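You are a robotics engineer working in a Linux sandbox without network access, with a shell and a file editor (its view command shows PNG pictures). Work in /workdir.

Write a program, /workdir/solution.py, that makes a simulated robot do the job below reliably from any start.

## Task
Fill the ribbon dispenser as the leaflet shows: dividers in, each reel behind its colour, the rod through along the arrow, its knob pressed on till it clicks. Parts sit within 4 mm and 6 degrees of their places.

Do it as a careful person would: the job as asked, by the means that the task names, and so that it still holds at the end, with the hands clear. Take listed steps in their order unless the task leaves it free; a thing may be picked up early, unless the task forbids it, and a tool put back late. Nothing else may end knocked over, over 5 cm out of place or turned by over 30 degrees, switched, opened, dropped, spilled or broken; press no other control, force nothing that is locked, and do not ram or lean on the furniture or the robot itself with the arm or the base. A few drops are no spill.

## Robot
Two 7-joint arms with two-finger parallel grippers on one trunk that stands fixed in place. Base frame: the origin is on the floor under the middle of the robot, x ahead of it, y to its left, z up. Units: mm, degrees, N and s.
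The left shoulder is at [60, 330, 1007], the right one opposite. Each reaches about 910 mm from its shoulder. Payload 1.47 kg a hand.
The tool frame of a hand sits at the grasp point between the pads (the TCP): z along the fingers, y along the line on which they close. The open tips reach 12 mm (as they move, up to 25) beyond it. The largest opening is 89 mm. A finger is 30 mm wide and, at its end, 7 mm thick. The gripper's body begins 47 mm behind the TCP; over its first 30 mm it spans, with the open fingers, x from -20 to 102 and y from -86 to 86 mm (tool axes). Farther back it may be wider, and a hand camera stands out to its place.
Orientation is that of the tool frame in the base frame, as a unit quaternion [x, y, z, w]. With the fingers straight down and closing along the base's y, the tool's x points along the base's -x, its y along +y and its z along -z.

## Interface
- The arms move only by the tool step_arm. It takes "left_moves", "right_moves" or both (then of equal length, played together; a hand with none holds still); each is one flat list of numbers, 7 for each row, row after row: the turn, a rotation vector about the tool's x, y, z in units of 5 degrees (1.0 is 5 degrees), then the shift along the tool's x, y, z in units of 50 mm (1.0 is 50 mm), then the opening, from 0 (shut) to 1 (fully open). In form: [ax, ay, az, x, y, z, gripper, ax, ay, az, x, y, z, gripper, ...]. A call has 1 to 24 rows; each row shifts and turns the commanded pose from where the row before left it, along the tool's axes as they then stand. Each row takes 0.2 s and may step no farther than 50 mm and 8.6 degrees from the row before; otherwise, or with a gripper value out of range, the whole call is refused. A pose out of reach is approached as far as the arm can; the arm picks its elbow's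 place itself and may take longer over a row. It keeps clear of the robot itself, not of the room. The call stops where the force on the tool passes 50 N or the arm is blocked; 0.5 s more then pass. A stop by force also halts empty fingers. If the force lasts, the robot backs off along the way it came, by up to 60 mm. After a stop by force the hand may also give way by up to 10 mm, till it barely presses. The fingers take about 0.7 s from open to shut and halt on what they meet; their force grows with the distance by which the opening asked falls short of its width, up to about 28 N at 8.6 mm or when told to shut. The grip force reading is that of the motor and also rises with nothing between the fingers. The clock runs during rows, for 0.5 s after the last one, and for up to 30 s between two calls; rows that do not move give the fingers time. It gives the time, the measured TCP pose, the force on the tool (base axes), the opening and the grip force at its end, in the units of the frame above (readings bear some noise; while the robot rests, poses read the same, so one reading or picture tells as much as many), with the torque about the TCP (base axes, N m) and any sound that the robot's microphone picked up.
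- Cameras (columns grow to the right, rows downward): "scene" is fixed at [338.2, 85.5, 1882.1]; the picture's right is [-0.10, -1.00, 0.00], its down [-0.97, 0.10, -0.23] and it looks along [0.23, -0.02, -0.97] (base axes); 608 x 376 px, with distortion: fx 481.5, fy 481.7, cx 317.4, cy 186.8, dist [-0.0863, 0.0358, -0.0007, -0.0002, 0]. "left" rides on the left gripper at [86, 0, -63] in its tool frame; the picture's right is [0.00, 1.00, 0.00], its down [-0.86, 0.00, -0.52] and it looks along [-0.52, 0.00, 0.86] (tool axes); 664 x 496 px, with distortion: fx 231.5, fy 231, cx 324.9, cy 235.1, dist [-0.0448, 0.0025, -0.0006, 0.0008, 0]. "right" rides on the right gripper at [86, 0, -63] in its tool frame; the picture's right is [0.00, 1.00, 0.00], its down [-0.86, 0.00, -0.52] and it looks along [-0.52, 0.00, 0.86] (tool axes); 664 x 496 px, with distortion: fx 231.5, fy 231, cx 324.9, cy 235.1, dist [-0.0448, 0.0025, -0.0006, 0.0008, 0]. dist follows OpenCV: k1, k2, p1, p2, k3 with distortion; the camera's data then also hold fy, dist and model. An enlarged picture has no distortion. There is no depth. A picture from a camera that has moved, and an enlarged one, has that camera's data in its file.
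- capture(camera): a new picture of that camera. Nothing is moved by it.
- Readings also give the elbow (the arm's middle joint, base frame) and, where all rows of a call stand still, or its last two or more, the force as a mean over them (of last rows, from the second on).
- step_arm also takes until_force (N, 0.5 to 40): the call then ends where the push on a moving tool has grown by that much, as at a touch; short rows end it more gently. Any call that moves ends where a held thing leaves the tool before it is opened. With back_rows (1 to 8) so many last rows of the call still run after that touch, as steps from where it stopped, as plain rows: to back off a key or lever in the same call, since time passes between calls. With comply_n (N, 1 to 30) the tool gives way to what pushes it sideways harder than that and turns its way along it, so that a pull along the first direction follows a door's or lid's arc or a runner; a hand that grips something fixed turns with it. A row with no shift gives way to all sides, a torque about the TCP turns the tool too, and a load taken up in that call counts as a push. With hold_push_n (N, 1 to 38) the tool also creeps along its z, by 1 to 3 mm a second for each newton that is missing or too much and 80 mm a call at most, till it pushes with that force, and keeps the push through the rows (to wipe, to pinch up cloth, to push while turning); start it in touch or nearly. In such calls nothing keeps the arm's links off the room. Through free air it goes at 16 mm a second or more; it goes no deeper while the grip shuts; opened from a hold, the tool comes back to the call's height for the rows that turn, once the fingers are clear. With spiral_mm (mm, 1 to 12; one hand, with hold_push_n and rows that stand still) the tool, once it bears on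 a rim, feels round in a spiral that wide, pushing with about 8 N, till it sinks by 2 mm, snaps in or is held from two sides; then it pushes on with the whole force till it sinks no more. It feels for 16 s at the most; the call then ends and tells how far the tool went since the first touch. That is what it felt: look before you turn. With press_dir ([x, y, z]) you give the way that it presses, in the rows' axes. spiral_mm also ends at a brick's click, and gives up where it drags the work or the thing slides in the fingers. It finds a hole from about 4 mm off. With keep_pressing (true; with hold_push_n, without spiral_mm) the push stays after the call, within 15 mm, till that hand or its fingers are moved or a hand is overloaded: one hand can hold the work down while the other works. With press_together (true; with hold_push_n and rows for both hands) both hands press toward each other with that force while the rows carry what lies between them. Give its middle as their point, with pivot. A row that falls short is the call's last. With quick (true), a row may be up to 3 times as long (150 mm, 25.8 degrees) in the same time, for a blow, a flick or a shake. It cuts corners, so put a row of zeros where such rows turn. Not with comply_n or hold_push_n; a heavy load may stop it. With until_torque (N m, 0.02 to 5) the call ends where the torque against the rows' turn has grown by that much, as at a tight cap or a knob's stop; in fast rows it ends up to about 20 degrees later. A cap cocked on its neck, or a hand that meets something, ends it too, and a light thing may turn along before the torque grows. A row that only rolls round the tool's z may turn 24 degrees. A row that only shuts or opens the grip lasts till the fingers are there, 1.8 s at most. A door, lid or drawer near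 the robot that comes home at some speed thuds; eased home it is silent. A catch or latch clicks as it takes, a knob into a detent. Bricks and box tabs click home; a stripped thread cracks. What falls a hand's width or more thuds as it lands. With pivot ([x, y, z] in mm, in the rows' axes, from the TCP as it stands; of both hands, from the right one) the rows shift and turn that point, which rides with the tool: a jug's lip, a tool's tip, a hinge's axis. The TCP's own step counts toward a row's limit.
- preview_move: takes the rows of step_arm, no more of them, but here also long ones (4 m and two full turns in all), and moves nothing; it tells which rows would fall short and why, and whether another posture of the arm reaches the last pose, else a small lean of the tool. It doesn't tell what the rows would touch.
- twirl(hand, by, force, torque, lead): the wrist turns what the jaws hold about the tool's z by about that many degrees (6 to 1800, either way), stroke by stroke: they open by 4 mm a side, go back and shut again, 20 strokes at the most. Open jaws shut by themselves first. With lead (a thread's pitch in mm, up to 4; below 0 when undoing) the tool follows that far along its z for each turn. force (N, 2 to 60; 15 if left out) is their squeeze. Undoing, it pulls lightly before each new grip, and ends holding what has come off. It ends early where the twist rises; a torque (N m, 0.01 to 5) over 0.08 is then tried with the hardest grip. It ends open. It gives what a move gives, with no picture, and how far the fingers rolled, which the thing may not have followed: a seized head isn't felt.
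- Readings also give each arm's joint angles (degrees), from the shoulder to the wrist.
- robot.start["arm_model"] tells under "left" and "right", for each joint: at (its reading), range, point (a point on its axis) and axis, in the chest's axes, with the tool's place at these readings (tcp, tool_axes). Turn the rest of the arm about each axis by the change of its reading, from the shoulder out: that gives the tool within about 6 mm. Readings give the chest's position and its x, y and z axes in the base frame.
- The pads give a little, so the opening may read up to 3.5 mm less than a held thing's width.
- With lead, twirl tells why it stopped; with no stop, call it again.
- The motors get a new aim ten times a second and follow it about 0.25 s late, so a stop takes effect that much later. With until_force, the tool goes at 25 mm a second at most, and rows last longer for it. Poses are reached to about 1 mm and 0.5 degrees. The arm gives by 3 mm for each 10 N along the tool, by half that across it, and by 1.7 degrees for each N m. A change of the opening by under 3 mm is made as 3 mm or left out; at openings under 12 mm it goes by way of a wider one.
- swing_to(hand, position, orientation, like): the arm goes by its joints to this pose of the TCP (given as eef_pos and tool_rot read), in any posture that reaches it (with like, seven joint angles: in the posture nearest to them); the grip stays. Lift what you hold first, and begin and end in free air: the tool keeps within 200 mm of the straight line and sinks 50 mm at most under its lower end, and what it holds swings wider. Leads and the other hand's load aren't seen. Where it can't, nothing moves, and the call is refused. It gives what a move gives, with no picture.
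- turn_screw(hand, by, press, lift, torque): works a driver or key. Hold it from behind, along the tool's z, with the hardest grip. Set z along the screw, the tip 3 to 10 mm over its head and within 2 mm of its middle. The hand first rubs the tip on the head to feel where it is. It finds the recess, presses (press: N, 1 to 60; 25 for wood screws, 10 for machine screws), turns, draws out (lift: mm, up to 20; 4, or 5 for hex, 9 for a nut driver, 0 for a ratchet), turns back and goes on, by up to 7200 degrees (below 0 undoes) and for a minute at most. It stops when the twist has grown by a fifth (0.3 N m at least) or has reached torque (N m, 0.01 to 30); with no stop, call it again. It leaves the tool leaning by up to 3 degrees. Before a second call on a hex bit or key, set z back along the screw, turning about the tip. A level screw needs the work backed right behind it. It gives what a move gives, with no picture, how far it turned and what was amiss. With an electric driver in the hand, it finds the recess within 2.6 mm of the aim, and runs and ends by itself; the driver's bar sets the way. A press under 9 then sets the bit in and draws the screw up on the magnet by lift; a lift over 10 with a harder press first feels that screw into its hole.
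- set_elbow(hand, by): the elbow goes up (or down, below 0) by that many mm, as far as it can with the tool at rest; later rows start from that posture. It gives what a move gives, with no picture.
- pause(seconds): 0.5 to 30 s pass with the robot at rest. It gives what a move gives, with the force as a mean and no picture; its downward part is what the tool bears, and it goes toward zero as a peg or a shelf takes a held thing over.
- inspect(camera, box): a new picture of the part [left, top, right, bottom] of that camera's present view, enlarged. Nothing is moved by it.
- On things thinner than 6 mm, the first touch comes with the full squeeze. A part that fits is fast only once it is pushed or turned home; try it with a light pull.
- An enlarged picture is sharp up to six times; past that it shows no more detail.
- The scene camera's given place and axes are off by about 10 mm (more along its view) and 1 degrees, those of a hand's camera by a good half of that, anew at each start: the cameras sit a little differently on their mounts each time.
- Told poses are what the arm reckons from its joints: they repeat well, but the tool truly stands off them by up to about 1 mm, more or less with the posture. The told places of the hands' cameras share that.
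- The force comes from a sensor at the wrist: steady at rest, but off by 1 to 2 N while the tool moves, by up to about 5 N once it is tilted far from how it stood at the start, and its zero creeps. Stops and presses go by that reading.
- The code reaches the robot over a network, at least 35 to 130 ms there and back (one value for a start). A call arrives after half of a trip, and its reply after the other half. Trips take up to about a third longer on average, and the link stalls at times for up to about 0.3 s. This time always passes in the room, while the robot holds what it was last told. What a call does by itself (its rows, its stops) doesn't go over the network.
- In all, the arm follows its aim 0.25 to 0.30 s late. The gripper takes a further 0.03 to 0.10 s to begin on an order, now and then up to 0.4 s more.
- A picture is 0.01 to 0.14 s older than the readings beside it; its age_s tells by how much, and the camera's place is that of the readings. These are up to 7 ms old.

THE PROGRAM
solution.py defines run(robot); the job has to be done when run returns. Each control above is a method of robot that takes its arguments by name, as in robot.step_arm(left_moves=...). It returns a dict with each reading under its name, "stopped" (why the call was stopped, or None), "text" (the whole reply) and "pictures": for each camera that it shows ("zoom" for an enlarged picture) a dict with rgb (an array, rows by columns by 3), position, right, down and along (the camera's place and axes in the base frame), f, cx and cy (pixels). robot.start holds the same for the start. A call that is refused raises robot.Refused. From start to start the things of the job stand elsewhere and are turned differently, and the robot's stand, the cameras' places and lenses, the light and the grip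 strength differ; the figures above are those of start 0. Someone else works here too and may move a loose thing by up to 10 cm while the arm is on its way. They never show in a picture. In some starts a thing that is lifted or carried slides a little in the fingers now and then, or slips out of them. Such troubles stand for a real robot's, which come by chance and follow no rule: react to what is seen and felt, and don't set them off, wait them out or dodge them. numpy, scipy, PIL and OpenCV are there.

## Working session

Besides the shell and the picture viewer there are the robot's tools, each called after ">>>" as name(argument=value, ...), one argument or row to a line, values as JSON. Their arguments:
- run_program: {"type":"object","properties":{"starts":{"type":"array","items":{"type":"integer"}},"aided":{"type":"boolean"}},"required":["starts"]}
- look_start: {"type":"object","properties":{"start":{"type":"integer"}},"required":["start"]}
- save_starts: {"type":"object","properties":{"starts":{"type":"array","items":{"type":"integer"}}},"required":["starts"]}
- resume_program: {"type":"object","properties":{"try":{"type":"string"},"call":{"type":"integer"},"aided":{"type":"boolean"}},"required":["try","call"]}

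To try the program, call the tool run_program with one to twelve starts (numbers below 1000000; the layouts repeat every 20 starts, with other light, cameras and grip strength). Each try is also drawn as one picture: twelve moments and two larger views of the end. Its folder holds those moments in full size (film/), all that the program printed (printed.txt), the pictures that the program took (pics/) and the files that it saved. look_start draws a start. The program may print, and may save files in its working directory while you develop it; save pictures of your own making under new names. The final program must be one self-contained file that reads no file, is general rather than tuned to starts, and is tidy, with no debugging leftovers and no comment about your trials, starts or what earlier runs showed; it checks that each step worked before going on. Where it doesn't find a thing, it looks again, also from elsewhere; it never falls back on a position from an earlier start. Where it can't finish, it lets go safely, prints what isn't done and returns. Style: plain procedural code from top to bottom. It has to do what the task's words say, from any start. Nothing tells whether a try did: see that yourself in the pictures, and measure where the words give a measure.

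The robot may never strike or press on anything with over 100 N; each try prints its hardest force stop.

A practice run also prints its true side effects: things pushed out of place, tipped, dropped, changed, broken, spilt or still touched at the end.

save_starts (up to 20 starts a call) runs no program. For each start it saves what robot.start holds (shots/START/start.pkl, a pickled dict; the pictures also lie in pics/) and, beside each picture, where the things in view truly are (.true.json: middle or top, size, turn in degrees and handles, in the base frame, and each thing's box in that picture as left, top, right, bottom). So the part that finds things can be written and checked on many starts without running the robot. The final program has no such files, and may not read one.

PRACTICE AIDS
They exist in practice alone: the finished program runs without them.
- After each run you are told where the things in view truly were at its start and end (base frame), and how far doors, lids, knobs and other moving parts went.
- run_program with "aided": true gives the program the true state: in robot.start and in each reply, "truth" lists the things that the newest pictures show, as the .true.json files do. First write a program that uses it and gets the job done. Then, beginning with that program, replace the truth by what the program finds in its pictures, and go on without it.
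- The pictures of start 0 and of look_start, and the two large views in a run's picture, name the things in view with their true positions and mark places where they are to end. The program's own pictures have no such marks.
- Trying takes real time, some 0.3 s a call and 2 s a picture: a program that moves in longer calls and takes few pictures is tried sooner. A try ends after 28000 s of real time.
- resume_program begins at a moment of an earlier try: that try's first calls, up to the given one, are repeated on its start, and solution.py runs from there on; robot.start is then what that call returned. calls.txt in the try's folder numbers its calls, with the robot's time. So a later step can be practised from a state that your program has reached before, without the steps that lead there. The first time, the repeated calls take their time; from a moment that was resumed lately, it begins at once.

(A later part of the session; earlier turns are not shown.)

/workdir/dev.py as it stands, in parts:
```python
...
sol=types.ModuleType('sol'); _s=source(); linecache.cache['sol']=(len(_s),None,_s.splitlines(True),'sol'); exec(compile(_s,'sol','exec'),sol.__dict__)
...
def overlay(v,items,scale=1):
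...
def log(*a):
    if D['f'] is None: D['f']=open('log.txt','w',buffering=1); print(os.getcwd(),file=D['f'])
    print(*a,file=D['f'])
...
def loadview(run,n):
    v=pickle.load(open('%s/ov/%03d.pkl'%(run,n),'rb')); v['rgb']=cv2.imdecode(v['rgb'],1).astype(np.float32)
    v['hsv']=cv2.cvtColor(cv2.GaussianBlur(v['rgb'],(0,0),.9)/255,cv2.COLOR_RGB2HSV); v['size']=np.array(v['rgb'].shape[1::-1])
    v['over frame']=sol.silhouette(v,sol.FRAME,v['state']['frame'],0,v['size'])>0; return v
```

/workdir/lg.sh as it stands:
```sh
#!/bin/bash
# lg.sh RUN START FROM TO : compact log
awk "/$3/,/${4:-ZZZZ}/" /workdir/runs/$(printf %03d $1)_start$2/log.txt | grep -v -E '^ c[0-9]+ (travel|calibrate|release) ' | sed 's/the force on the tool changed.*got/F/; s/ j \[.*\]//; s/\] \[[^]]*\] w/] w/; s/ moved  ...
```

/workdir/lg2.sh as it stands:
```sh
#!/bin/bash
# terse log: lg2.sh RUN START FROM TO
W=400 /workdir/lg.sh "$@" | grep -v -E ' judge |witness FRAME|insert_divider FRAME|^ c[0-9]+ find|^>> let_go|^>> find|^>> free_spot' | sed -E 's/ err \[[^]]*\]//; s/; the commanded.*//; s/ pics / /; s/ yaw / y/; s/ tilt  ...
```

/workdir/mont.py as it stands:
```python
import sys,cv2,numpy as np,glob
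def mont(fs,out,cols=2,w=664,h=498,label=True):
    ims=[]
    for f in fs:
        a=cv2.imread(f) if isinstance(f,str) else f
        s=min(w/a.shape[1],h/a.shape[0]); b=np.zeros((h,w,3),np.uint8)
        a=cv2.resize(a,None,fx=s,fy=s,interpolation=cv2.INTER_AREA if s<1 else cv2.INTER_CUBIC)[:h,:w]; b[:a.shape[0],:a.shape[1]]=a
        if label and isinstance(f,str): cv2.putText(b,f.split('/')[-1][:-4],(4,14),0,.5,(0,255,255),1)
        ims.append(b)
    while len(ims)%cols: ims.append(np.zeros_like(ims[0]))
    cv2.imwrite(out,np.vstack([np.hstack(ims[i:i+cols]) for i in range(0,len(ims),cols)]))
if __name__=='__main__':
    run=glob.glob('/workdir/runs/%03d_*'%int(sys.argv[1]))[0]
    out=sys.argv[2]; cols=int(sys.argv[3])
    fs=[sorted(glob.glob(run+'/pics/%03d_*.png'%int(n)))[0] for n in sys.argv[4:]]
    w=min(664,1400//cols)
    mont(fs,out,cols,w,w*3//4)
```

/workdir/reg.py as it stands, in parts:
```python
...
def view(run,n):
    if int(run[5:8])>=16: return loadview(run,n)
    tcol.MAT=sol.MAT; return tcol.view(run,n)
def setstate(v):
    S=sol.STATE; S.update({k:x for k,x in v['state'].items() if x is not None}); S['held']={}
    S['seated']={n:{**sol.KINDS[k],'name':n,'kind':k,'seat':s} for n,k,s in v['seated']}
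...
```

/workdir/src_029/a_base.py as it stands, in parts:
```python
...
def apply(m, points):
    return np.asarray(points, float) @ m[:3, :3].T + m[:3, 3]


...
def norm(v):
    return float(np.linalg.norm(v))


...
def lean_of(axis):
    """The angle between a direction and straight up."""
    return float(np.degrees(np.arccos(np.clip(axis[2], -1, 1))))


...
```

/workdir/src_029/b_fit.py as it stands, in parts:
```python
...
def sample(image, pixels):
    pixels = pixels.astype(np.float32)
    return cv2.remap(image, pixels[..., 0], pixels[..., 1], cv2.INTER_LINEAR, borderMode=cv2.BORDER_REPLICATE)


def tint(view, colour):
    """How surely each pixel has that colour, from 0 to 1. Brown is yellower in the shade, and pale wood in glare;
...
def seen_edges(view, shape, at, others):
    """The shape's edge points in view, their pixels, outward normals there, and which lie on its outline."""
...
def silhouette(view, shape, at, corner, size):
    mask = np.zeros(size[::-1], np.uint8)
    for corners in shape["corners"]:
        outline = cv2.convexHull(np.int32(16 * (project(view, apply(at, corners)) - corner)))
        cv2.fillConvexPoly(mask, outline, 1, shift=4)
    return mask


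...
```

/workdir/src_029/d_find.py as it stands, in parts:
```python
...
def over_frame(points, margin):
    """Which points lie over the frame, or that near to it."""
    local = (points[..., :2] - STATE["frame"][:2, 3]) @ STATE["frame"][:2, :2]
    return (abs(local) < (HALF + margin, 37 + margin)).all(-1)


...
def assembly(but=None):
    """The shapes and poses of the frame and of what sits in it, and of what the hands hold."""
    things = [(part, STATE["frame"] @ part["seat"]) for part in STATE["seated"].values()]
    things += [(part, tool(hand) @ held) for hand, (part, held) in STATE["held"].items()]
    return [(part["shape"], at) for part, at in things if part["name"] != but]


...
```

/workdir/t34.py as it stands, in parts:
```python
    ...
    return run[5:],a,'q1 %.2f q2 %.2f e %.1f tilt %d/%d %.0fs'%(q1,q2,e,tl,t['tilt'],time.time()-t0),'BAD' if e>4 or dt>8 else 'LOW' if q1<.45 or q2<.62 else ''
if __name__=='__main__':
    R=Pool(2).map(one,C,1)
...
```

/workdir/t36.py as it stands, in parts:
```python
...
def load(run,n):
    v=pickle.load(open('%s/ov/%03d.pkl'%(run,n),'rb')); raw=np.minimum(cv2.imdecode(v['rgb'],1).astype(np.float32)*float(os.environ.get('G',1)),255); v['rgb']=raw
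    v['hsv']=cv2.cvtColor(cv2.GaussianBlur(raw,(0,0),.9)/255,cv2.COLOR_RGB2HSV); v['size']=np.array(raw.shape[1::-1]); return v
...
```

View /workdir/my/a1.png

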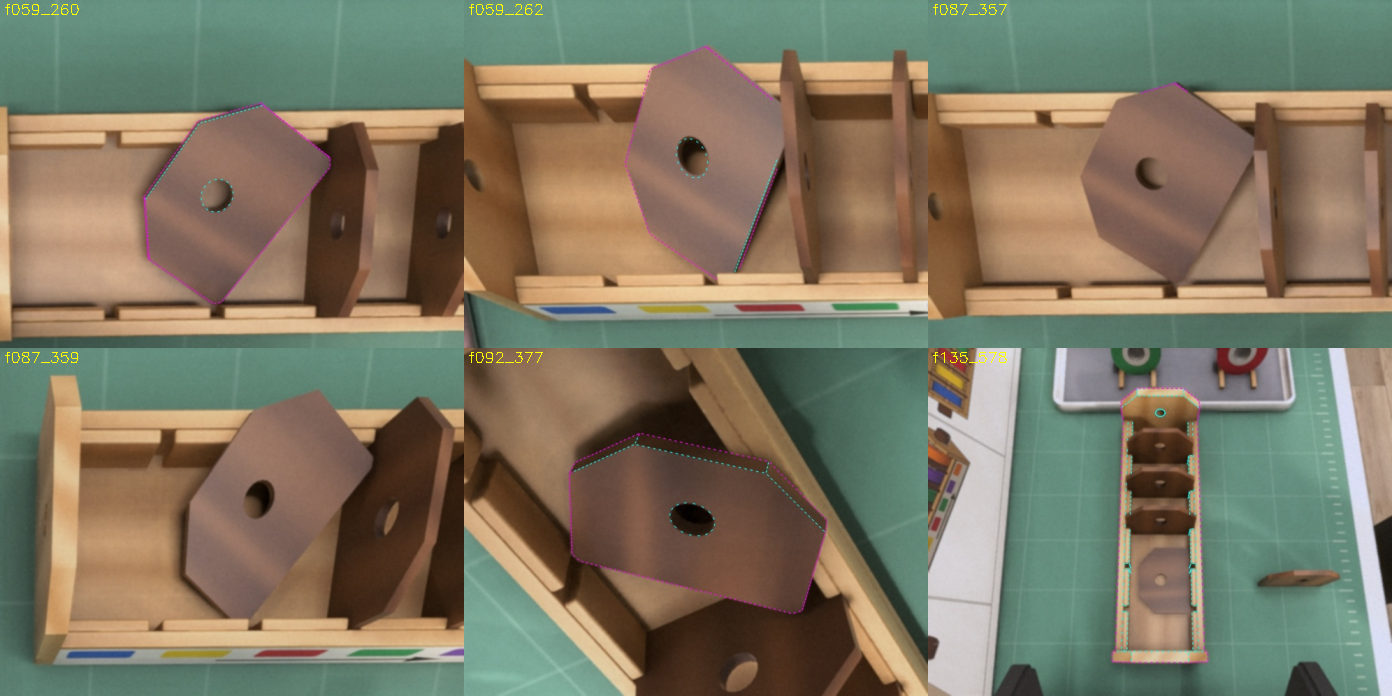

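```bash
cd /workdir && W=125 ./lg2.sh 30 139 'INJECT' | grep -v -E ' (carry|put_down|move_frame|insert_divider|take) [lr]:|^ ! call|regard|^<< find|^>> check|^<< free|q0\.[0-4].* recog|recognise DIV \[[0-9]+\] ' | head -75
```

```text
INJECT divider carry 189
PRINT Trouble: the divider 2 slipped out.
 TRUE 197 divider [537, -38, 780] -99 101 was [546. -50. 773.]
<< check 1 0.42/0.9 0.16/0.9
>> insert_divider divider 2
 fit37 recognise DIV [201, 203] q0.59 [532.4 -39.3 780.3|-103.7 -31.8 82.1] vs [-1.8 -2.1 0.9] y-99 t101
 fit39 recognise DIV [207, 209] q0.79 [533.7 -38.2 779.1|102.8 25.9 -99.5] vs [-0.5 -0.9 -0.3] y-99 t101
>> nudge
 c214 nudge r: [545.7 -32.5 807. ] h0 w 0 F [0, 0, -0.6] STOP
 c215 nudge r: [545.3 -11.8 791.8] h0 w 0 F [0.3, -0.1, 0.1] STOP
 c216 nudge r: [546.1 -11.4 861.4] h0 w 0 F [0.7, 0, -0.5] 
 TRUE 220 dispenser frame [545, 20, 768] -90 0 was [545. 26. 768.]
 TRUE 220 divider [537, -45, 779] -90 104 was [537. -38. 780.]
 TRUE 220 divider [545, -57, 773] -90 5 was [546. -50. 773.]
 fit42 recognise DIV [226, 228] q0.42 [542.1 -46.5 765|-153.6 -48.2 75.8] vs [-2.1 8.2 -6.2] y-90 t5
 fit44 recognise DIV [232, 234] q0.57 [539.7 -82.5 796.6|-0.1 -0.2 -89.4] vs [ -5.3 -25.6 20.6] y-90 t5
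 fit47 recognise DIV [239, 241] q0.85 [587.1 330.8 771.1|0.1 -0.3 90.6] vs [ 0.1 -0.2 0.1] y-90 t0
>> take left divider 2
 fit48 review DIV [244] q0.83 [587.1 330.2 771.3|-0.1 0.3 -89.8] vs [ 0.1 -0.8 0.3] y-90 t0
 TRUE 251 divider [547, -17, 853] -89 0 was [545. -11. 853.]
 TRUE 256 divider [544, -18, 800] -90 0 was [537. -38. 780.]
 TRUE 270 divider [544, -17, 773] -90 0 was [537. -38. 780.]
<< check 1 0.42/1 0.93/3.5
<< check 2 0.44/1.9 0.95/0.7
>> insert_divider divider 3
 fit58 recognise DIV [281, 283] q1.04 [586.2 426.7 771.1|0 -0 90.1] vs [-0.8 -0.3 0.1] y-90 t0
>> take left divider 3
 fit59 review DIV [286] q0.91 [587.1 425.9 771.2|-0 0 -90] vs [ 0.1 -1.1 0.2] y-90 t0
 TRUE 293 divider [544, 21, 853] -90 0 was [545. -11. 853.]
INJECT divider carry 295
PRINT Trouble: the divider 3 slipped out.
 TRUE 303 divider [541, 42, 761] 0 98 was [544. -17. 773.]
<< check 2 0.43/0.9 0.91/3.5 0.12/0.4
>> insert_divider divider 3
 fit63 recognise DIV [307, 309] q0.61 [534.2 -44.7 778.6|-105.7 -24.3 88.8] vs [0.1 0.9 0.3] y-90 t104
 fit65 recognise DIV [313, 315] q0.87 [542.5 44.4 760.5|121.3 74 -179.4] vs [ 0. -0.2 -0. ] y0 t98
>> take left divider 3
 fit66 review DIV [318] q0.71 [544.1 43.7 763.6|123.1 74.5 -177.2] vs [ 1.6 -0.9 3.1] y0 t98
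 fit67 review DIV [318, 313, 315] q0.79 [542.4 44.2 760.4|121 74.1 -179.5] vs [-0. -0.3 -0.2] y0 t98
>> put_down left
 TRUE 326 divider [438, 42, 832] -1 89 was [544. 21. 853.]
 TRUE 334 divider [438, 42, 742] -60 90 was [438. 42. 832.]
 fit70 recognise DIV [335, 337] q1.09 [436 44.1 741.1|37.2 89.2 157.4] vs [-0.5 -0.4 -0.9] y-60 t90
>> take left divider 3
 fit71 review DIV [340] q1.00 [435.6 43.6 742.7|37.2 89.2 157.1] vs [-0.9 -1. 0.6] y-60 t90
PRINT Trouble: the fingers did not shut on the divider 3.
 TRUE 351 divider [446, 108, 742] -64 90 was [438. 42. 742.]
<< check 2 0.42/1 0.91/3.6 0.21/0.9
>> insert_divider divider 3
 fit74 recognise DIV [355, 357] q1.03 [444.2 110.6 741.9|-40.2 89.4 76.1] vs [-0.5 -0.1 -0.2] y-64 t90
>> take left divider 3
 fit75 review DIV [360] q1.00 [444 109.9 742.7|-40.6 89.4 75.8] vs [-0.6 -0.8 0.6] y-64 t90
>> put_down left
 TRUE 368 divider [404, 13, 851] -94 1 was [438. 42. 832.]
 TRUE 376 divider [404, 13, 763] -94 0 was [438. 42. 742.]
 fit78 recognise DIV [377, 379] q0.35 [531.4 -46.8 814.2|-90 -60.3 90] vs [-2.6 -0.8 35.2] y-90 t104
 fit80 recognise DIV [383, 385] q0.56 [538.9 -86.2 783.4|0.1 -0.1 -89.7] vs [ -6.1 -29.2 7.4] y-90 t5
 fit82 recognise DIV [389, 391] q0.32 [441.7 285.2 792.4|-59.9 -7.3 3.4] vs [-144.9 -96.4 22.9] y-90 t0
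 fit84 recognise DIV [395, 397] q1.07 [586.5 378.8 771.7|-0.1 -0 90.1] vs [-0.5 -0.2 0.7] y-90 t0
>> take left divider 3
 fit85 review DIV [400] q0.91 [587.4 377.7 771.4|0.1 0 -90] vs [ 0.4 -1.3 0.4] y-90 t0
 TRUE 412 divider [544, 21, 801] -90 0 was [544. -18. 800.]
 TRUE 426 divider [544, 21, 773] -90 0 was [541. 42. 761.]
<< check 3 0.41/0.9 0.95/3.5 0.93/0.8
>> insert_divider divider 4
 fit94 recognise DIV [430, 432] q0.30 [443.3 278 785|84.2 34.5 1.4] vs [ 39. 268. 21.8] y-94 t0
 fit96 recognise DIV [436, 438] q1.09 [402.9 12.9 765|0 -0 86.5] vs [-1.1 -0.1 -1. ] y-94 t0
>> take left divider 4
 fit97 review DIV [441] q1.00 [403.3 12.3 765.2|-0 0 -93.6] vs [-0.7 -0.7 -0.8] y-94 t0
 TRUE 447 divider [545, 58, 854] -90 0 was [544. 21. 853.]
 TRUE 452 divider [546, 59, 801] -90 0 was [544. 21. 801.]
 TRUE 466 divider [545, 59, 773] -90 0 was [541. 42. 761.]
<< check 4 0.41/0.9 0.93/3.5 0.92/0.8 0.93/0.8
>> insert_divider divider 5
 fit106 recognise DIV [470, 472] q0.32 [459.3 290.8 772.7|-0 0 100] vs [-85.7 231.8 -3.3] y-90 t0
```

```bash
cd /workdir && W=125 ./lg2.sh 30 139 'insert_divider divider 5' | grep -E 'review|PRINT|nudge|TRUE|<< find' | head -34; python3 -c "
from mont import mont
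d='runs/030_start139/ov/'
import glob
R=[l.split() for l in open('runs/030_start139/log.txt') if ' review ' in l and float([w for w in l.split() if w[0]=='q'][0][1:])<.45]
f=lambda r:sorted(glob.glob(d+'f%03d_*'%int(r[0][3:])))[-1]
mont([d+f for f in ['f037_201.jpg','f037_203.jpg','f063_307.jpg','f063_309.jpg']]+[f(R[0]),f(R[3])],'my/a1.png',3,464,348)"
```

```text
<< find [533.6 -45.6 776.3|-106.8 -30.3 89.9]
>> nudge
 c554 nudge r: [545. -37.2 805.8] h-0 w 0 F [1.2, 0.2, -0.8] STOP
 c555 nudge r: [544.5 -17.1 794.5] h-0 w 0 F [1.4, -0.1, 1.9] STOP
 c556 nudge r: [543.8 -17.5 863.4] h-0 w 0 F [1.1, 0.7, -0.1] 
 TRUE 560 dispenser frame [545, 34, 768] -90 0 was [545. 20. 768.]
 TRUE 560 divider [545, 73, 773] -90 0 was [545. 59. 773.]
 TRUE 560 divider [544, 35, 773] -90 0 was [544. 21. 773.]
 TRUE 560 divider [544, -3, 773] -90 5 was [544. -17. 773.]
 TRUE 560 divider [538, -34, 780] -90 103 was [537. -38. 780.]
 TRUE 560 divider [545, -43, 773] -90 5 was [546. -50. 773.]
<< find [680.1 -677.3 781|-8.5 -41.7 3.1]
 TRUE 693 cream sewing basket [802, -522, 767] -90 0 new
 fit170 review DIV [693] q0.12 [682.4 -677.1 778.1|-8 -42.2 2.5] vs [ 139.4 -634.4 2.9] y-90 t5
 fit171 review DIV [693, 688, 690] q0.36 [681.4 -677.7 778.4|-8.6 -42 3.4] vs [ 138.4 -635. 3.2] y-90 t5
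PRINT Trouble: the divider 5 is not where it was.
<< find [674 -673.8 791.1|75.1 -15.4 -2.6]
 fit175 review DIV [711] q0.00 [673.8 -674.4 791.5|74.7 -15.2 -3.1] vs [ 129.2 -628.6 17.7] y-90 t5
 fit176 review DIV [711, 706, 708] q0.18 [674 -674.2 791.1|74.1 -15.4 -2.8] vs [ 129.3 -628.3 17.3] y-90 t5
PRINT Trouble: the divider 5 is not where it was.
<< find [674.7 -673.6 790|75.9 -15.2 -2.7]
 fit180 review DIV [729] q0.00 [674.9 -675.3 791|74.8 -15 -3.1] vs [ 130.2 -629.4 17.3] y-90 t5
 fit181 review DIV [729, 724, 726] q0.25 [674.6 -673.7 790.4|75.5 -15.2 -2.7] vs [ 129.9 -627.8 16.6] y-90 t5
PRINT Trouble: the divider 5 is not where it was.
<< find [676.9 -664.9 790.4|-98.9 -37.2 2.3]
 fit185 review DIV [747] q0.03 [674.6 -664.8 791|-98.5 -37 2.2] vs [ 129.4 -624.8 18.3] y-90 t5
 fit186 review DIV [747, 742, 744] q0.21 [676.3 -664.5 791.7|-98 -37.2 2.1] vs [ 131.1 -624.5 19.1] y-90 t5
PRINT Trouble: the divider 5 is not where it was.
<< find [677.3 -672.7 785.5|79.2 -14.8 -2]
 fit190 review DIV [765] q0.03 [675.7 -674 785.8|77.6 -13.4 -1.4] vs [ 130.9 -628.1 12.1] y-90 t5
 fit191 review DIV [765, 760, 762] q0.24 [677.1 -673.8 785.7|76.8 -14.9 -2.5] vs [ 132.4 -627.9 12. ] y-90 t5
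PRINT Trouble: the divider 5 is not where it was.
<< find [547.8 -41.7 782.1|12.7 17.8 -92.3]
>> nudge
```

View /workdir/my/a1.png

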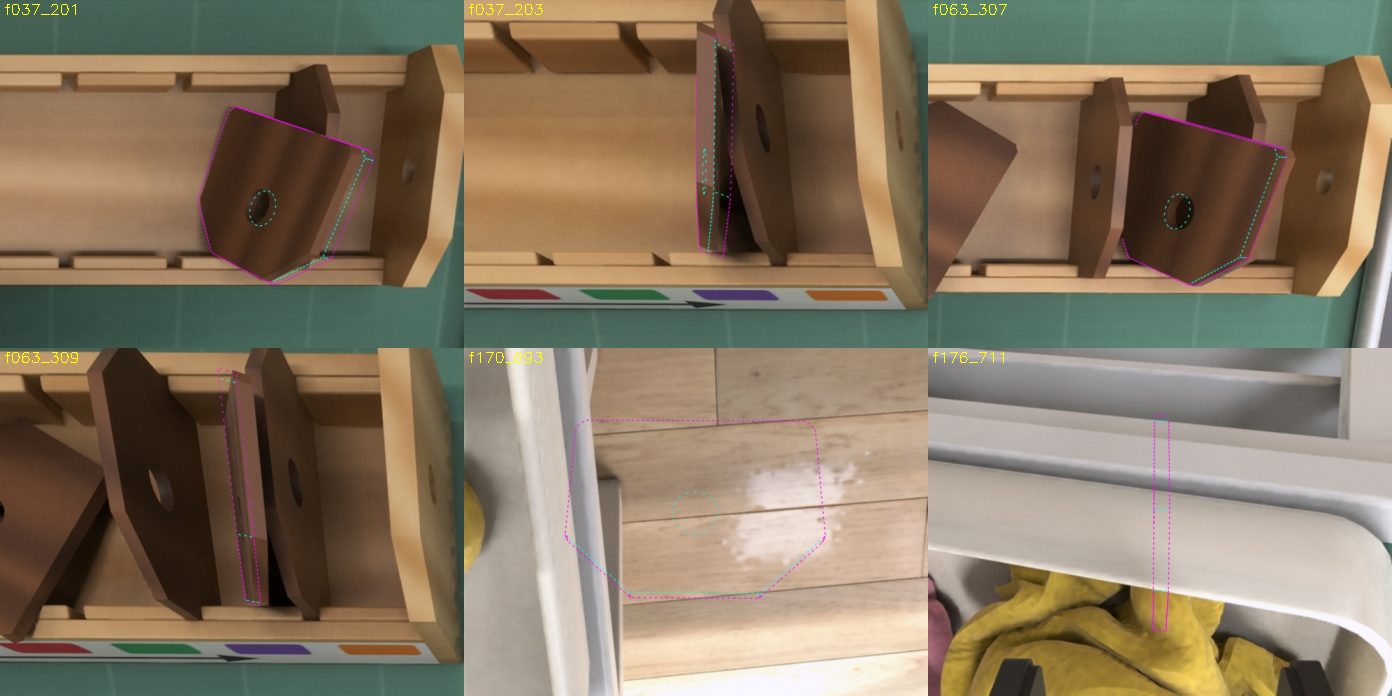

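```bash
cd /workdir && python3 - <<'E'
import glob,re
n=0
for f in sorted(glob.glob('runs/0[0-3][0-9]_*/log.txt')):
    L=open(f).read().splitlines(); n+=1
    for i,l in enumerate(L):
        if 'left the tool' in l and not any('INJECT' in x for x in L[max(0,i-4):i]):
            nxt=next((x for x in L[i:i+3] if re.match(r' c\d+ ',x)),'')
            prev=next((x for x in L[i::-1] if re.match(r' c\d+ ',x)),'')
            what=next((x for x in L[i::-1] if x.startswith(('>> take','>> move_frame'))),'')
            land=next((x for x in L[i:i+25] if 'TRUE' in x),'')
            g=lambda s:re.sub(r' err.*','',s)
            print(f[5:-8],what[3:],re.search(r'row \d+',l).group(0),'|',g(prev),'->',g(nxt),'|',re.sub(r'.*TRUE \d+ | was.*|\.0','',land)[-36:])
print(n)
E
```

```text
Traceback (most recent call last):
  File "<stdin>", line 12, in <module>
AttributeError: 'NoneType' object has no attribute 'group'
```

```bash
cd /workdir && W=125 ./lg2.sh 30 122 'INJECT' | grep -v -E ' (carry|put_down|move_frame|insert_divider) [lr]:|^ ! call|regard|^<< find|^>> check|^<< free|q0\.[0-4].* recog|recognise DIV \[[0-9]+\] |q0.[0-4]. ' | awk '/insert_divider divider 5/{f=1} f' | grep -v -E ' take [lr]:.*\] $' | head -60
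```

```text
>> insert_divider divider 5
 fit94 recognise DIV [378, 380] q0.73 [542.7 -40.1 780.1|19.8 22.8 -91.5] vs [-0.3 1.9 -1.5] y-90 t34
>> nudge
 c383 nudge r: [544.7 -32.4 801.8] h-0 w 0 F [-0.2, 0.1, -0.2] STOP
 c384 nudge r: [544.4 -12.4 791. ] h-0 w 0 F [-0.3, -0.5, 1.8] STOP
 c385 nudge r: [544.2 -12. 860. ] h-0 w 0 F [-0.3, 0.3, 0] 
 TRUE 389 dispenser frame [545, 39, 768] -90 0 was [544. 24. 768.]
 TRUE 389 divider [545, 39, 773] -90 0 was [545. 24. 773.]
 TRUE 389 divider [545, 77, 773] -90 0 was [545. 62. 773.]
 TRUE 389 divider [544, 2, 773] -90 4 was [544. -14. 773.]
 TRUE 389 divider [544, -39, 773] -90 5 was [544. -41. 778.]
 TRUE 389 divider [544, -30, 780] -90 28 was [544. -41. 778.]
 fit98 recognise DIV [397, 399] q0.67 [542.8 -31.6 782.3|-19.3 -20.8 89.4] vs [-0.2 -0.6 -0.3] y-90 t28
>> take left divider 5
 fit99 review DIV [402] q0.83 [543.7 -30.3 782.6|-19.4 -15.8 88.3] vs [ 0.7 0.4 -0.2] y-90 t28
 fit100 review DIV [402, 397, 399] q0.61 [543.5 -31.7 782.8|-19.5 -20.7 89.6] vs [ 0.5 -0.8 0.2] y-90 t28
 c405 take l: [546.3 -42.7 807. ] h90 w 57.6 F [-0.7, 1.1, 8.3] STOP
PRINT Trouble: the divider 5 slipped out.
<< check 3 0.31/1.3 0.52/1.3 0.87/0.3 0.88/0.4 0.24/2.6
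>> insert_divider divider 1
 fit103 recognise DIV [418, 420] q0.60 [543.1 -37.5 778.2|-0.1 -0.1 -94.5] vs [-0.9 1.5 2.2] y-90 t5
 fit109 recognise DIV [437, 439] q0.50 [546.5 -37.7 778.1|0 0.1 -85.9] vs [2.5 1.3 2.1] y-90 t5
 fit113 recognise DIV [454, 456] q0.76 [543.8 -31.4 780.2|19.4 18.9 -94.6] vs [-0.1 -1.5 -2.5] y-93 t30
>> nudge
 c461 nudge r: [544.2 -30.9 820.6] h-0 w 0 F [-0.5, 0, -0.3] STOP
 c462 nudge r: [544.4 -50.5 816.5] h-0 w 0 F [-1.4, 1, 4] STOP
 c463 nudge r: [544.2 -50.7 885.3] h-0 w 0 F [-0.5, 0, -0.3] 
 TRUE 467 dispenser frame [544, 14, 768] -91 0 was [545. 39. 768.]
 TRUE 467 divider [544, 14, 773] -91 0 was [545. 24. 773.]
 TRUE 467 divider [545, 53, 773] -91 0 was [545. 62. 773.]
 TRUE 467 divider [543, -24, 773] -91 0 was [544. -30. 780.]
 TRUE 467 divider [544, -63, 773] -91 5 was [544. -53. 773.]
 TRUE 467 divider [544, -50, 778] -91 37 was [544. -53. 773.]
 fit114 locate_frame:overview FRAME [467] q0.62 [543.4 22.1 775.1|-0.1 -0 -90.6] vs [-0.6 8.1 -0.9] y-91 t0
 fit120 recognise DIV [481, 483] q0.78 [542.4 -50.3 782|-20.3 -25.9 86.9] vs [-0.5 0.9 1.5] y-91 t37
>> take left divider 1
 c488 take l: [542.8 -63.1 804.5] h175 w 28.2 F [0.3, 0.1, 0.6] STOP
PRINT Trouble: the fingers met something beside the divider 1.
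<< check 3 0.69/1.3 0.91/3.3 0.86/0.2 0.89/0.4 0.23/2.4
>> insert_divider divider 1
 fit125 recognise DIV [500, 502] q0.54 [543.2 -50.8 781.1|15.6 33.2 -89.8] vs [-0. -2.2 0.7] y-89 t38
 fit137 recognise DIV [546, 548] q0.67 [543.2 -62.7 773|-0.2 -0 88.1] vs [-0.8 -0.7 -3. ] y-91 t3
>> take left divider 1
 fit138 review DIV [551] q0.57 [543.7 -62.3 773.5|-0.2 -0 88] vs [-0.3 -0.3 -2.5] y-91 t3
>> put_down left
 TRUE 557 divider [436, -68, 855] -90 4 was [543. -51. 850.]
 TRUE 557 divider [549, -48, 761] -1 90 was [544. -53. 773.]
 TRUE 565 divider [436, -67, 763] -91 0 was [436. -68. 855.]
 fit141 recognise DIV [566, 568] q0.62 [549.6 -52.8 758.4|103.6 78.2 12.1] vs [ 0.7 -1.8 -2.5] y-1 t90
 fit146 recognise DIV [579, 581] q1.10 [435.9 -68.1 766|0.1 0 88.7] vs [-0.1 -1.1 -0. ] y-91 t0
>> take left divider 1
 fit147 review DIV [584] q1.00 [436.3 -67.8 766.4|-0.1 -0 -91.3] vs [ 0.3 -0.8 0.4] y-91 t0
 TRUE 590 divider [543, -60, 852] -91 1 was [543. -51. 850.]
 TRUE 595 divider [544, -60, 801] -91 0 was [544. -52. 800.]
PRINT Trouble: the divider 1 does not go into its slot.
>> put_down left
 TRUE 631 divider [420, 13, 763] -90 0 was [436. -67. 763.]
<< check 3 0.26/1.1 0.61/0.5 0.88/0.2 0.84/0.3 0.21/2.3
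>> insert_divider divider 1
 fit161 recognise DIV [635, 637] q0.61 [548.2 -52.7 760.3|-131.7 -75.3 -137.7] vs [ 0.1 -2.7 -0.2] y0 t90
```

```bash
cd /workdir && cat > slips.py <<'E'
import glob,re
n=0
for f in sorted(glob.glob('runs/0[0-9][0-9]_*/log.txt')):
    L=open(f).read().splitlines(); n+=1
    for i,l in enumerate(L):
        if 'left the tool' in l and l.startswith('   !') and not any('INJECT' in x for x in L[max(0,i-4):i]):
            nxt=next((x for x in L[i:i+3] if re.match(r' c\d+ ',x)),'')
            prev=next((x for x in L[i::-1] if re.match(r' c\d+ ',x)),'')
            what=next((x for x in L[i::-1] if x.startswith(('>> take','>> move_frame'))),'')
            land=next((x for x in L[i:i+25] if 'TRUE' in x),'')
            g=lambda s:re.sub(r'\.\d*| h-?\d.*| err.*|^ c\d+ | [lr]:','',s)
            print(f[5:-8].replace('_start',':'),what[3:].replace('take ',''),(re.findall(r'row \d+',l)+[''])[0],'|',g(prev),'->',g(nxt),'|',re.sub(r'.*TRUE \d+ [a-z ]+| was.*|\.0','',land))
print(n)
E
python3 slips.py | sed 's/  */ /g'
```

```text
011:10 | travel [576 237 919] -> travel [464 -42 849] | [177, -96, 48] 43 90
013:10 left divider 1 row 6 | take [577 285 789] -> carry [567 285 854] | 
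013:10 left divider 5 row 6 | take [579 429 788] -> carry [571 429 854] | 
013:2 move_frame row 6 | move_frame [520 51 768] -> move_frame [545 25 786] | [528, 60, 768] -5 0
014:10 left divider 5 row 6 | take [575 237 787] -> carry [574 233 853] | 
015:14 left divider 2 row 7 | take [731 329 787] -> carry [581 -9 853] | [589, 0, 781] -94 90
015:5 move_frame row 6 | move_frame [ 525 -133 768] -> move_frame [ 494 -115 787] | [525, -144, 768] -172 0
015:8 left divider 1 row 6 | take [680 181 788] -> carry [675 171 852] | 
016:6 left divider 1 row 7 | take [631 280 787] -> carry [628 259 853] | [643, 280, 768] -90 0
017:11 left divider 2 row 6 | take [631 181 787] -> carry [630 180 851] | 
017:16 left divider 2 row 21 | carry [731 135 853] -> carry [ 585 -105 854 ] | [598, -120, 762] 0 91
017:16 left divider 2 row 6 | take [731 182 787] -> carry [731 182 854 ] | [732, 181, 768] -90 0
018:16 left divider 3 row 5 | take [731 134 788] -> carry [731 134 847] | 
018:16 left divider 3 row 8 | carry [697 114 834] -> carry [668 210 836] | [700, 210, 755] -175 91
020:1 left divider 2 row 3 | take [ 477 -104 779] -> take [ 481 -110 796 ] | [507, -70, 768] -88 0
020:1 left divider 2 row 1 | take [ 492 -108 779] -> take [ 495 -114 795] | [528, -73, 768] -85 0
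020:14 left divider 2 row 4 | carry [702 93 853] -> put_down [701 92 822] | [737, 92, 763] -90 0
020:14 left divider 4 row 6 | take [730 378 787 ] -> carry [730 378 852] | [732, 379, 768] -90 0
020:16 left divider 3 row 6 | take [730 327 788] -> carry [730 327 852] | 
020:3 left divider 1 row 23 | carry [587 -3 832] -> carry [593 -49 840] | [579, -65, 742] 7 90
021:19 left divider 4 row 6 | take [580 329 787] -> carry [580 329 851] | 
021:19 left divider 4 row 7 | take [577 329 787 ] -> carry [577 329 851] | [577, 329, 768] -90 0
022:2 right knob row 7 | carry [418 58 838] -> carry [445 14 838] | [407, 110, 749] -44 0
022:5 move_frame row 10 | move_frame [ 461 -108 768] -> move_frame [ 494 -115 790] | [504, -133, 768] -165 0
022:7 left divider 2 row 7 | take [730 180 786] -> carry [729 179 854] | [743, 182, 768] -90 4
022:7 left divider 4 row 5 | take [730 275 787] -> carry [730 276 851] | 
022:7 right knob row 6 | take [711 -85 770] -> carry [711 -86 840] | [685, -87, 751] 124 90
023:104 left divider 3 row 6 | take [625 376 788] -> carry [625 376 851] | [617, 376, 768] -93 0
023:110 left divider 1 row 16 | carry [576 285 853] -> carry [549 60 854] | [537, -4, 768] -90 0
023:110 left divider 1 row 3 | take [555 166 777] -> carry [553 167 802] | [590, 384, 768] -95 0
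024:104 left knob row 1 | put_down [611 13 787] -> put_down [611 13 787] | [611, -6, 751] -77 90
025:117 left divider 2 row 18 | carry [681 84 873] -> carry [ 545 -140 874] | [573, -83, 768] -174 90
025:117 left divider 4 row 8 | take [681 276 788 ] -> carry [680 276 872] | [683, 298, 755] 90 108
025:119 left divider 1 row 6 | take [581 234 788] -> carry [580 234 860] | 
025:119 left divider 4 row 5 | take [581 332 788] -> carry [581 332 857] | 
025:120 left divider 2 row 9 | take [654 109 783] -> carry [654 108 873] | 
028:120 left divider 2 row 22 | carry [681 234 872] -> carry [532 -10 871] | [172, 58, 48] 100 90
028:120 left divider 5 row 5 | carry [627 78 850 ] -> carry [630 34 850] | [650, 67, 742] -143 90
028:120 left divider 4 row 11 | carry [638 61 850] -> carry [635 -36 849] | [646, -35, 742] -178 90
029:120 move_frame row 21 | move_frame [581 -9 768] -> move_frame [539 29 790] | [565, 28, 768] -105 0
029:131 left divider 1 row 5 | take [630 182 788] -> carry [630 181 856] | 
030:122 left divider 5 row 3 | take [546 -42 807 ] -> carry [544 -41 842] | 
030:139 move_frame row 7 | move_frame [517 15 768] -> move_frame [545 25 791] | [534, 36, 768] 37 0
136
```

```bash
cd /workdir && cat > t52.py <<'E'
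"""labelled two-view finds of dividers in the frame"""
from reg import *
def parse(s): return [float(x) for x in s.replace('|',' ').split()]
def pz(s):
    p=parse(s); M=np.eye(4); M[:3,3]=p[:3]; M[:3,:3]=Rotation.from_euler('xyz',p[3:],degrees=True).as_matrix(); return M
def cases():
    C=[]
    for f in sorted(glob.glob('runs/0[1-9][0-9]_*/log.txt')):
        run=f[:-8]
        if int(run[5:8])<17: continue
        for m in re.finditer(r' fit\d+ recognise DIVIDER pics \[(\d+), (\d+)\] q([\d.]+) \[([^]]*)\]',open(f).read()):
            a,b=int(m.group(1)),int(m.group(2)); M=pz(m.group(4)); v=pickle.load(open('%s/ov/%03d.pkl'%(run,b),'rb')); F=v['state']['frame']; sol.STATE['frame']=F
            if not sol.over_frame(M[:3,3],0): continue
            seats=[apply(F@s,(0,0,-3)) for n,k,s in v['seated'] if k=='divider']; c=apply(M,(0,0,-3))
            T=[t for t in v['truth'] if 'divider' in t['name'] and not any(norm(t['centre']-s)<6 and t['tilt']<7 for s in seats)]
            t=min(T,key=lambda t:norm(t['centre']-c),default=None); e=99 if t is None else norm(t['centre']-c)
            dt=99 if t is None else abs(lean_of(M[:3,2])-t['tilt'])
            C.append(dict(run=run,a=a,b=b,M=M,q=float(m.group(3)),t=t,e=e,label='true' if e<4.5 and dt<9 else 'near' if e<25 else 'false'))
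    return C
if __name__=='__main__':
    C=cases(); pickle.dump(C,open('my/t52.pkl','wb'))
    for l in('true','near','false'):
        q=np.array([c['q'] for c in C if c['label']==l]); print(l,len(q),np.percentile(q,[0,10,25,50,75,90,100]))
E
time python3 t52.py
```

```text
true 81 [0.5  0.6  0.63 0.78 0.92 0.96 1.04]
near 40 [0.   0.38 0.44 0.5  0.59 0.65 1.1 ]
false 194 [0.   0.35 0.43 0.54 0.61 0.8  1.1 ]
real	0m1.504s
user	0m0.920s
sys	0m0.123s
```

```bash
cd /workdir && cat > t53.py <<'E'
from reg import *
C=pickle.load(open('my/t52.pkl','rb'))
def feats(v,at):
    others=sol.assembly(); p,u,n,o=sol.seen_edges(v,DIVIDER,at,others+v['hidden by'])
    full=sol.seen_edges({**v},DIVIDER,at,[]); 
    zoom=v['f']/norm((v['camera']-at)[:3,3]); r=int(1.6*zoom)+3; steps=np.arange(-r,r+1)
    if len(p)<4: return None
    line=u[:,None]+n[:,None]*steps[:,None]; al=(n[:,::-1]*(1,-1))[:,None]
    rgb=sum(sol.sample(v['rgb'],line+k*al) for k in(-1.5,0,1.5))/3
    slope=np.linalg.norm(rgb[:,2:]-rgb[:,:-2],axis=2); rel=slope/(rgb[:,1:-1].mean(2)+30)
    U=[sol.seen_edges(v,s,m,[(s2,m2) for s2,m2 in others if m2 is not m]+v['hidden by']) for s,m in others]
    pu,pn=np.vstack([x[1] for x in U]),np.vstack([x[2] for x in U])
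    d=u[:,None]-pu; old=((abs((d*pn).sum(2))<1.2*zoom)&(np.linalg.norm(d,axis=2)<3.5*zoom)&(abs(n@pn.T)>.94)).any(1)
    mask=sol.silhouette(v,DIVIDER,at,0,v['size'])>0
    for s,m in others:
        if s is not FRAME: pass
    return dict(rel=rel,steps=steps[1:-1]/zoom,outline=o,old=old,full=len(full[0]),fullo=full[3].sum(),zoom=zoom,brown=sol.tint(v,'brown')[mask].mean() if mask.any() else 0,area=mask.sum()/zoom**2)
def one(c):
    V=[view(c['run'],c[k]) for k in'ab']; setstate(V[1]); return [feats(v,c['M']) for v in V]
if __name__=='__main__':
    R=Pool(2).map(one,C,8); pickle.dump(R,open('my/t53.pkl','wb'))
E
time python3 t53.py; cat > t54.py <<'E'
import pickle,numpy as np,itertools
np.set_printoptions(precision=2,suppress=True,linewidth=200)
C=pickle.load(open('my/t52.pkl','rb')); R=pickle.load(open('my/t53.pkl','rb')); lab=np.array([c['label'] for c in C])
def score(F,thr,tol,useold,den,outl,how):
    s=[]
    for f in F:
        if f is None: s.append((0,100)); continue
        rel=f['rel']; pk=np.zeros_like(rel,bool); pk[:,1:-1]=(rel[:,1:-1]>=rel[:,2:])&(rel[:,1:-1]>rel[:,:-2])
        good=((rel>thr)&pk&(abs(f['steps'])<=tol)).any(1); k=~(f['old']&useold)&(f['outline']|(not outl))
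        s.append(((good&k).sum(),max(k.sum(),den*(f['fullo'] if outl else f['full']),8)))
    s=np.array(s,float); return s[:,0].sum()/s[:,1].sum() if how else (s[:,0]/s[:,1]).min()
def rate(q):
    t,f=q[lab=='true'],q[lab=='false']; auc=(t[:,None]>f).mean(); th=np.percentile(f,97); return auc,(t>th).mean(),th
print('old',rate(np.array([c['q'] for c in C])))
out=[]
for P in itertools.product((.04,.06,.1,.15),(.5,.8,1.2),(False,True),(.5,.7,.9),(False,True),(0,1)):
    out.append((*rate(np.array([score(F,*P) for F in R])),P))
for o in sorted(out,key=lambda o:-o[0])[:14]: print(np.array(o[:3]),o[3])
E
python3 t54.py
```

```text
old (np.float64(0.8435789741631666), np.float64(0.037037037037037035), np.float64(1.0063000000000002))
[0.97 0.73 0.67] (0.06, 1.2, True, 0.7, False, 0)
[0.97 0.74 0.5 ] (0.1, 1.2, True, 0.9, False, 0)
[0.97 0.68 0.57] (0.06, 1.2, True, 0.9, False, 0)
[0.97 0.74 0.61] (0.1, 1.2, True, 0.7, False, 0)
[0.97 0.81 0.54] (0.06, 1.2, True, 0.9, True, 0)
[0.97 0.68 0.5 ] (0.06, 0.8, True, 0.9, False, 0)
[0.97 0.73 0.46] (0.15, 1.2, True, 0.9, False, 0)
[0.97 0.7  0.44] (0.1, 0.8, True, 0.9, False, 0)
[0.97 0.77 0.66] (0.06, 1.2, True, 0.9, False, 1)
[0.97 0.7  0.77] (0.06, 1.2, True, 0.7, False, 1)
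[0.97 0.81 0.66] (0.06, 1.2, True, 0.7, True, 0)
[0.96 0.69 0.59] (0.06, 0.8, True, 0.7, False, 0)
[0.96 0.79 0.78] (0.06, 1.2, True, 0.7, True, 1)
[0.96 0.69 0.61] (0.04, 1.2, True, 0.9, True, 0)
real	0m10.805s
user	0m19.074s
sys	0m1.767s
```

```bash
cd /workdir && cat > t55.py <<'E'
exec(open('t54.py').read().split("print('old'")[0])
from reg import *
for P in((0.06,1.2,True,0.8,True,0),(0.07,1.2,True,0.8,False,1),(0.07,1.2,True,0.8,True,1)):
    q=np.array([score(F,*P) for F in R]); print(P,np.array(rate(q)))
    for l in('true','near','false'): print('  ',l,np.percentile(q[lab==l],[0,3,10,25,50,75,90,97,100]))
ims=[]
for l,sg in(('false',-1),('true',1)):
    for i in sorted(np.where(lab==l)[0],key=lambda i:sg*q[i])[:6]:
        c=C[i]
        for k in'ab':
            v=view(c['run'],c[k]); setstate(v); a=overlay(v,[(DIVIDER,c['M'],sol.assembly())]); a=cv2.resize(a,(348,261),interpolation=cv2.INTER_AREA)
            cv2.putText(a,'%s %s:%d %.2f/%.2f'%(l,c['run'][5:],c[k],q[i],c['q']),(3,14),0,.45,(0,255,255),1); ims.append(a)
mont(ims,'my/a1.png',4,348,261)
E
python3 t55.py
```

```text
(0.06, 1.2, True, 0.8, True, 0) [0.97 0.81 0.61]
   true [0.34 0.39 0.52 0.63 0.86 0.96 0.99 0.99 1.  ]
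   near [0.   0.07 0.13 0.23 0.39 0.51 0.57 0.73 0.85]
   false [0.   0.   0.03 0.07 0.18 0.36 0.55 0.61 0.78]
(0.07, 1.2, True, 0.8, False, 1) [0.97 0.73 0.71]
   true [0.39 0.45 0.6  0.7  0.89 0.94 0.97 0.99 1.  ]
   near [0.05 0.14 0.19 0.29 0.41 0.5  0.59 0.7  0.74]
   false [0.   0.03 0.09 0.15 0.25 0.43 0.6  0.71 0.75]
(0.07, 1.2, True, 0.8, True, 1) [0.96 0.77 0.71]
   true [0.37 0.44 0.61 0.73 0.9  0.97 0.99 0.99 1.  ]
   near [0.07 0.12 0.25 0.32 0.46 0.61 0.67 0.81 0.86]
   false [0.   0.03 0.07 0.16 0.29 0.52 0.63 0.71 0.78]
```

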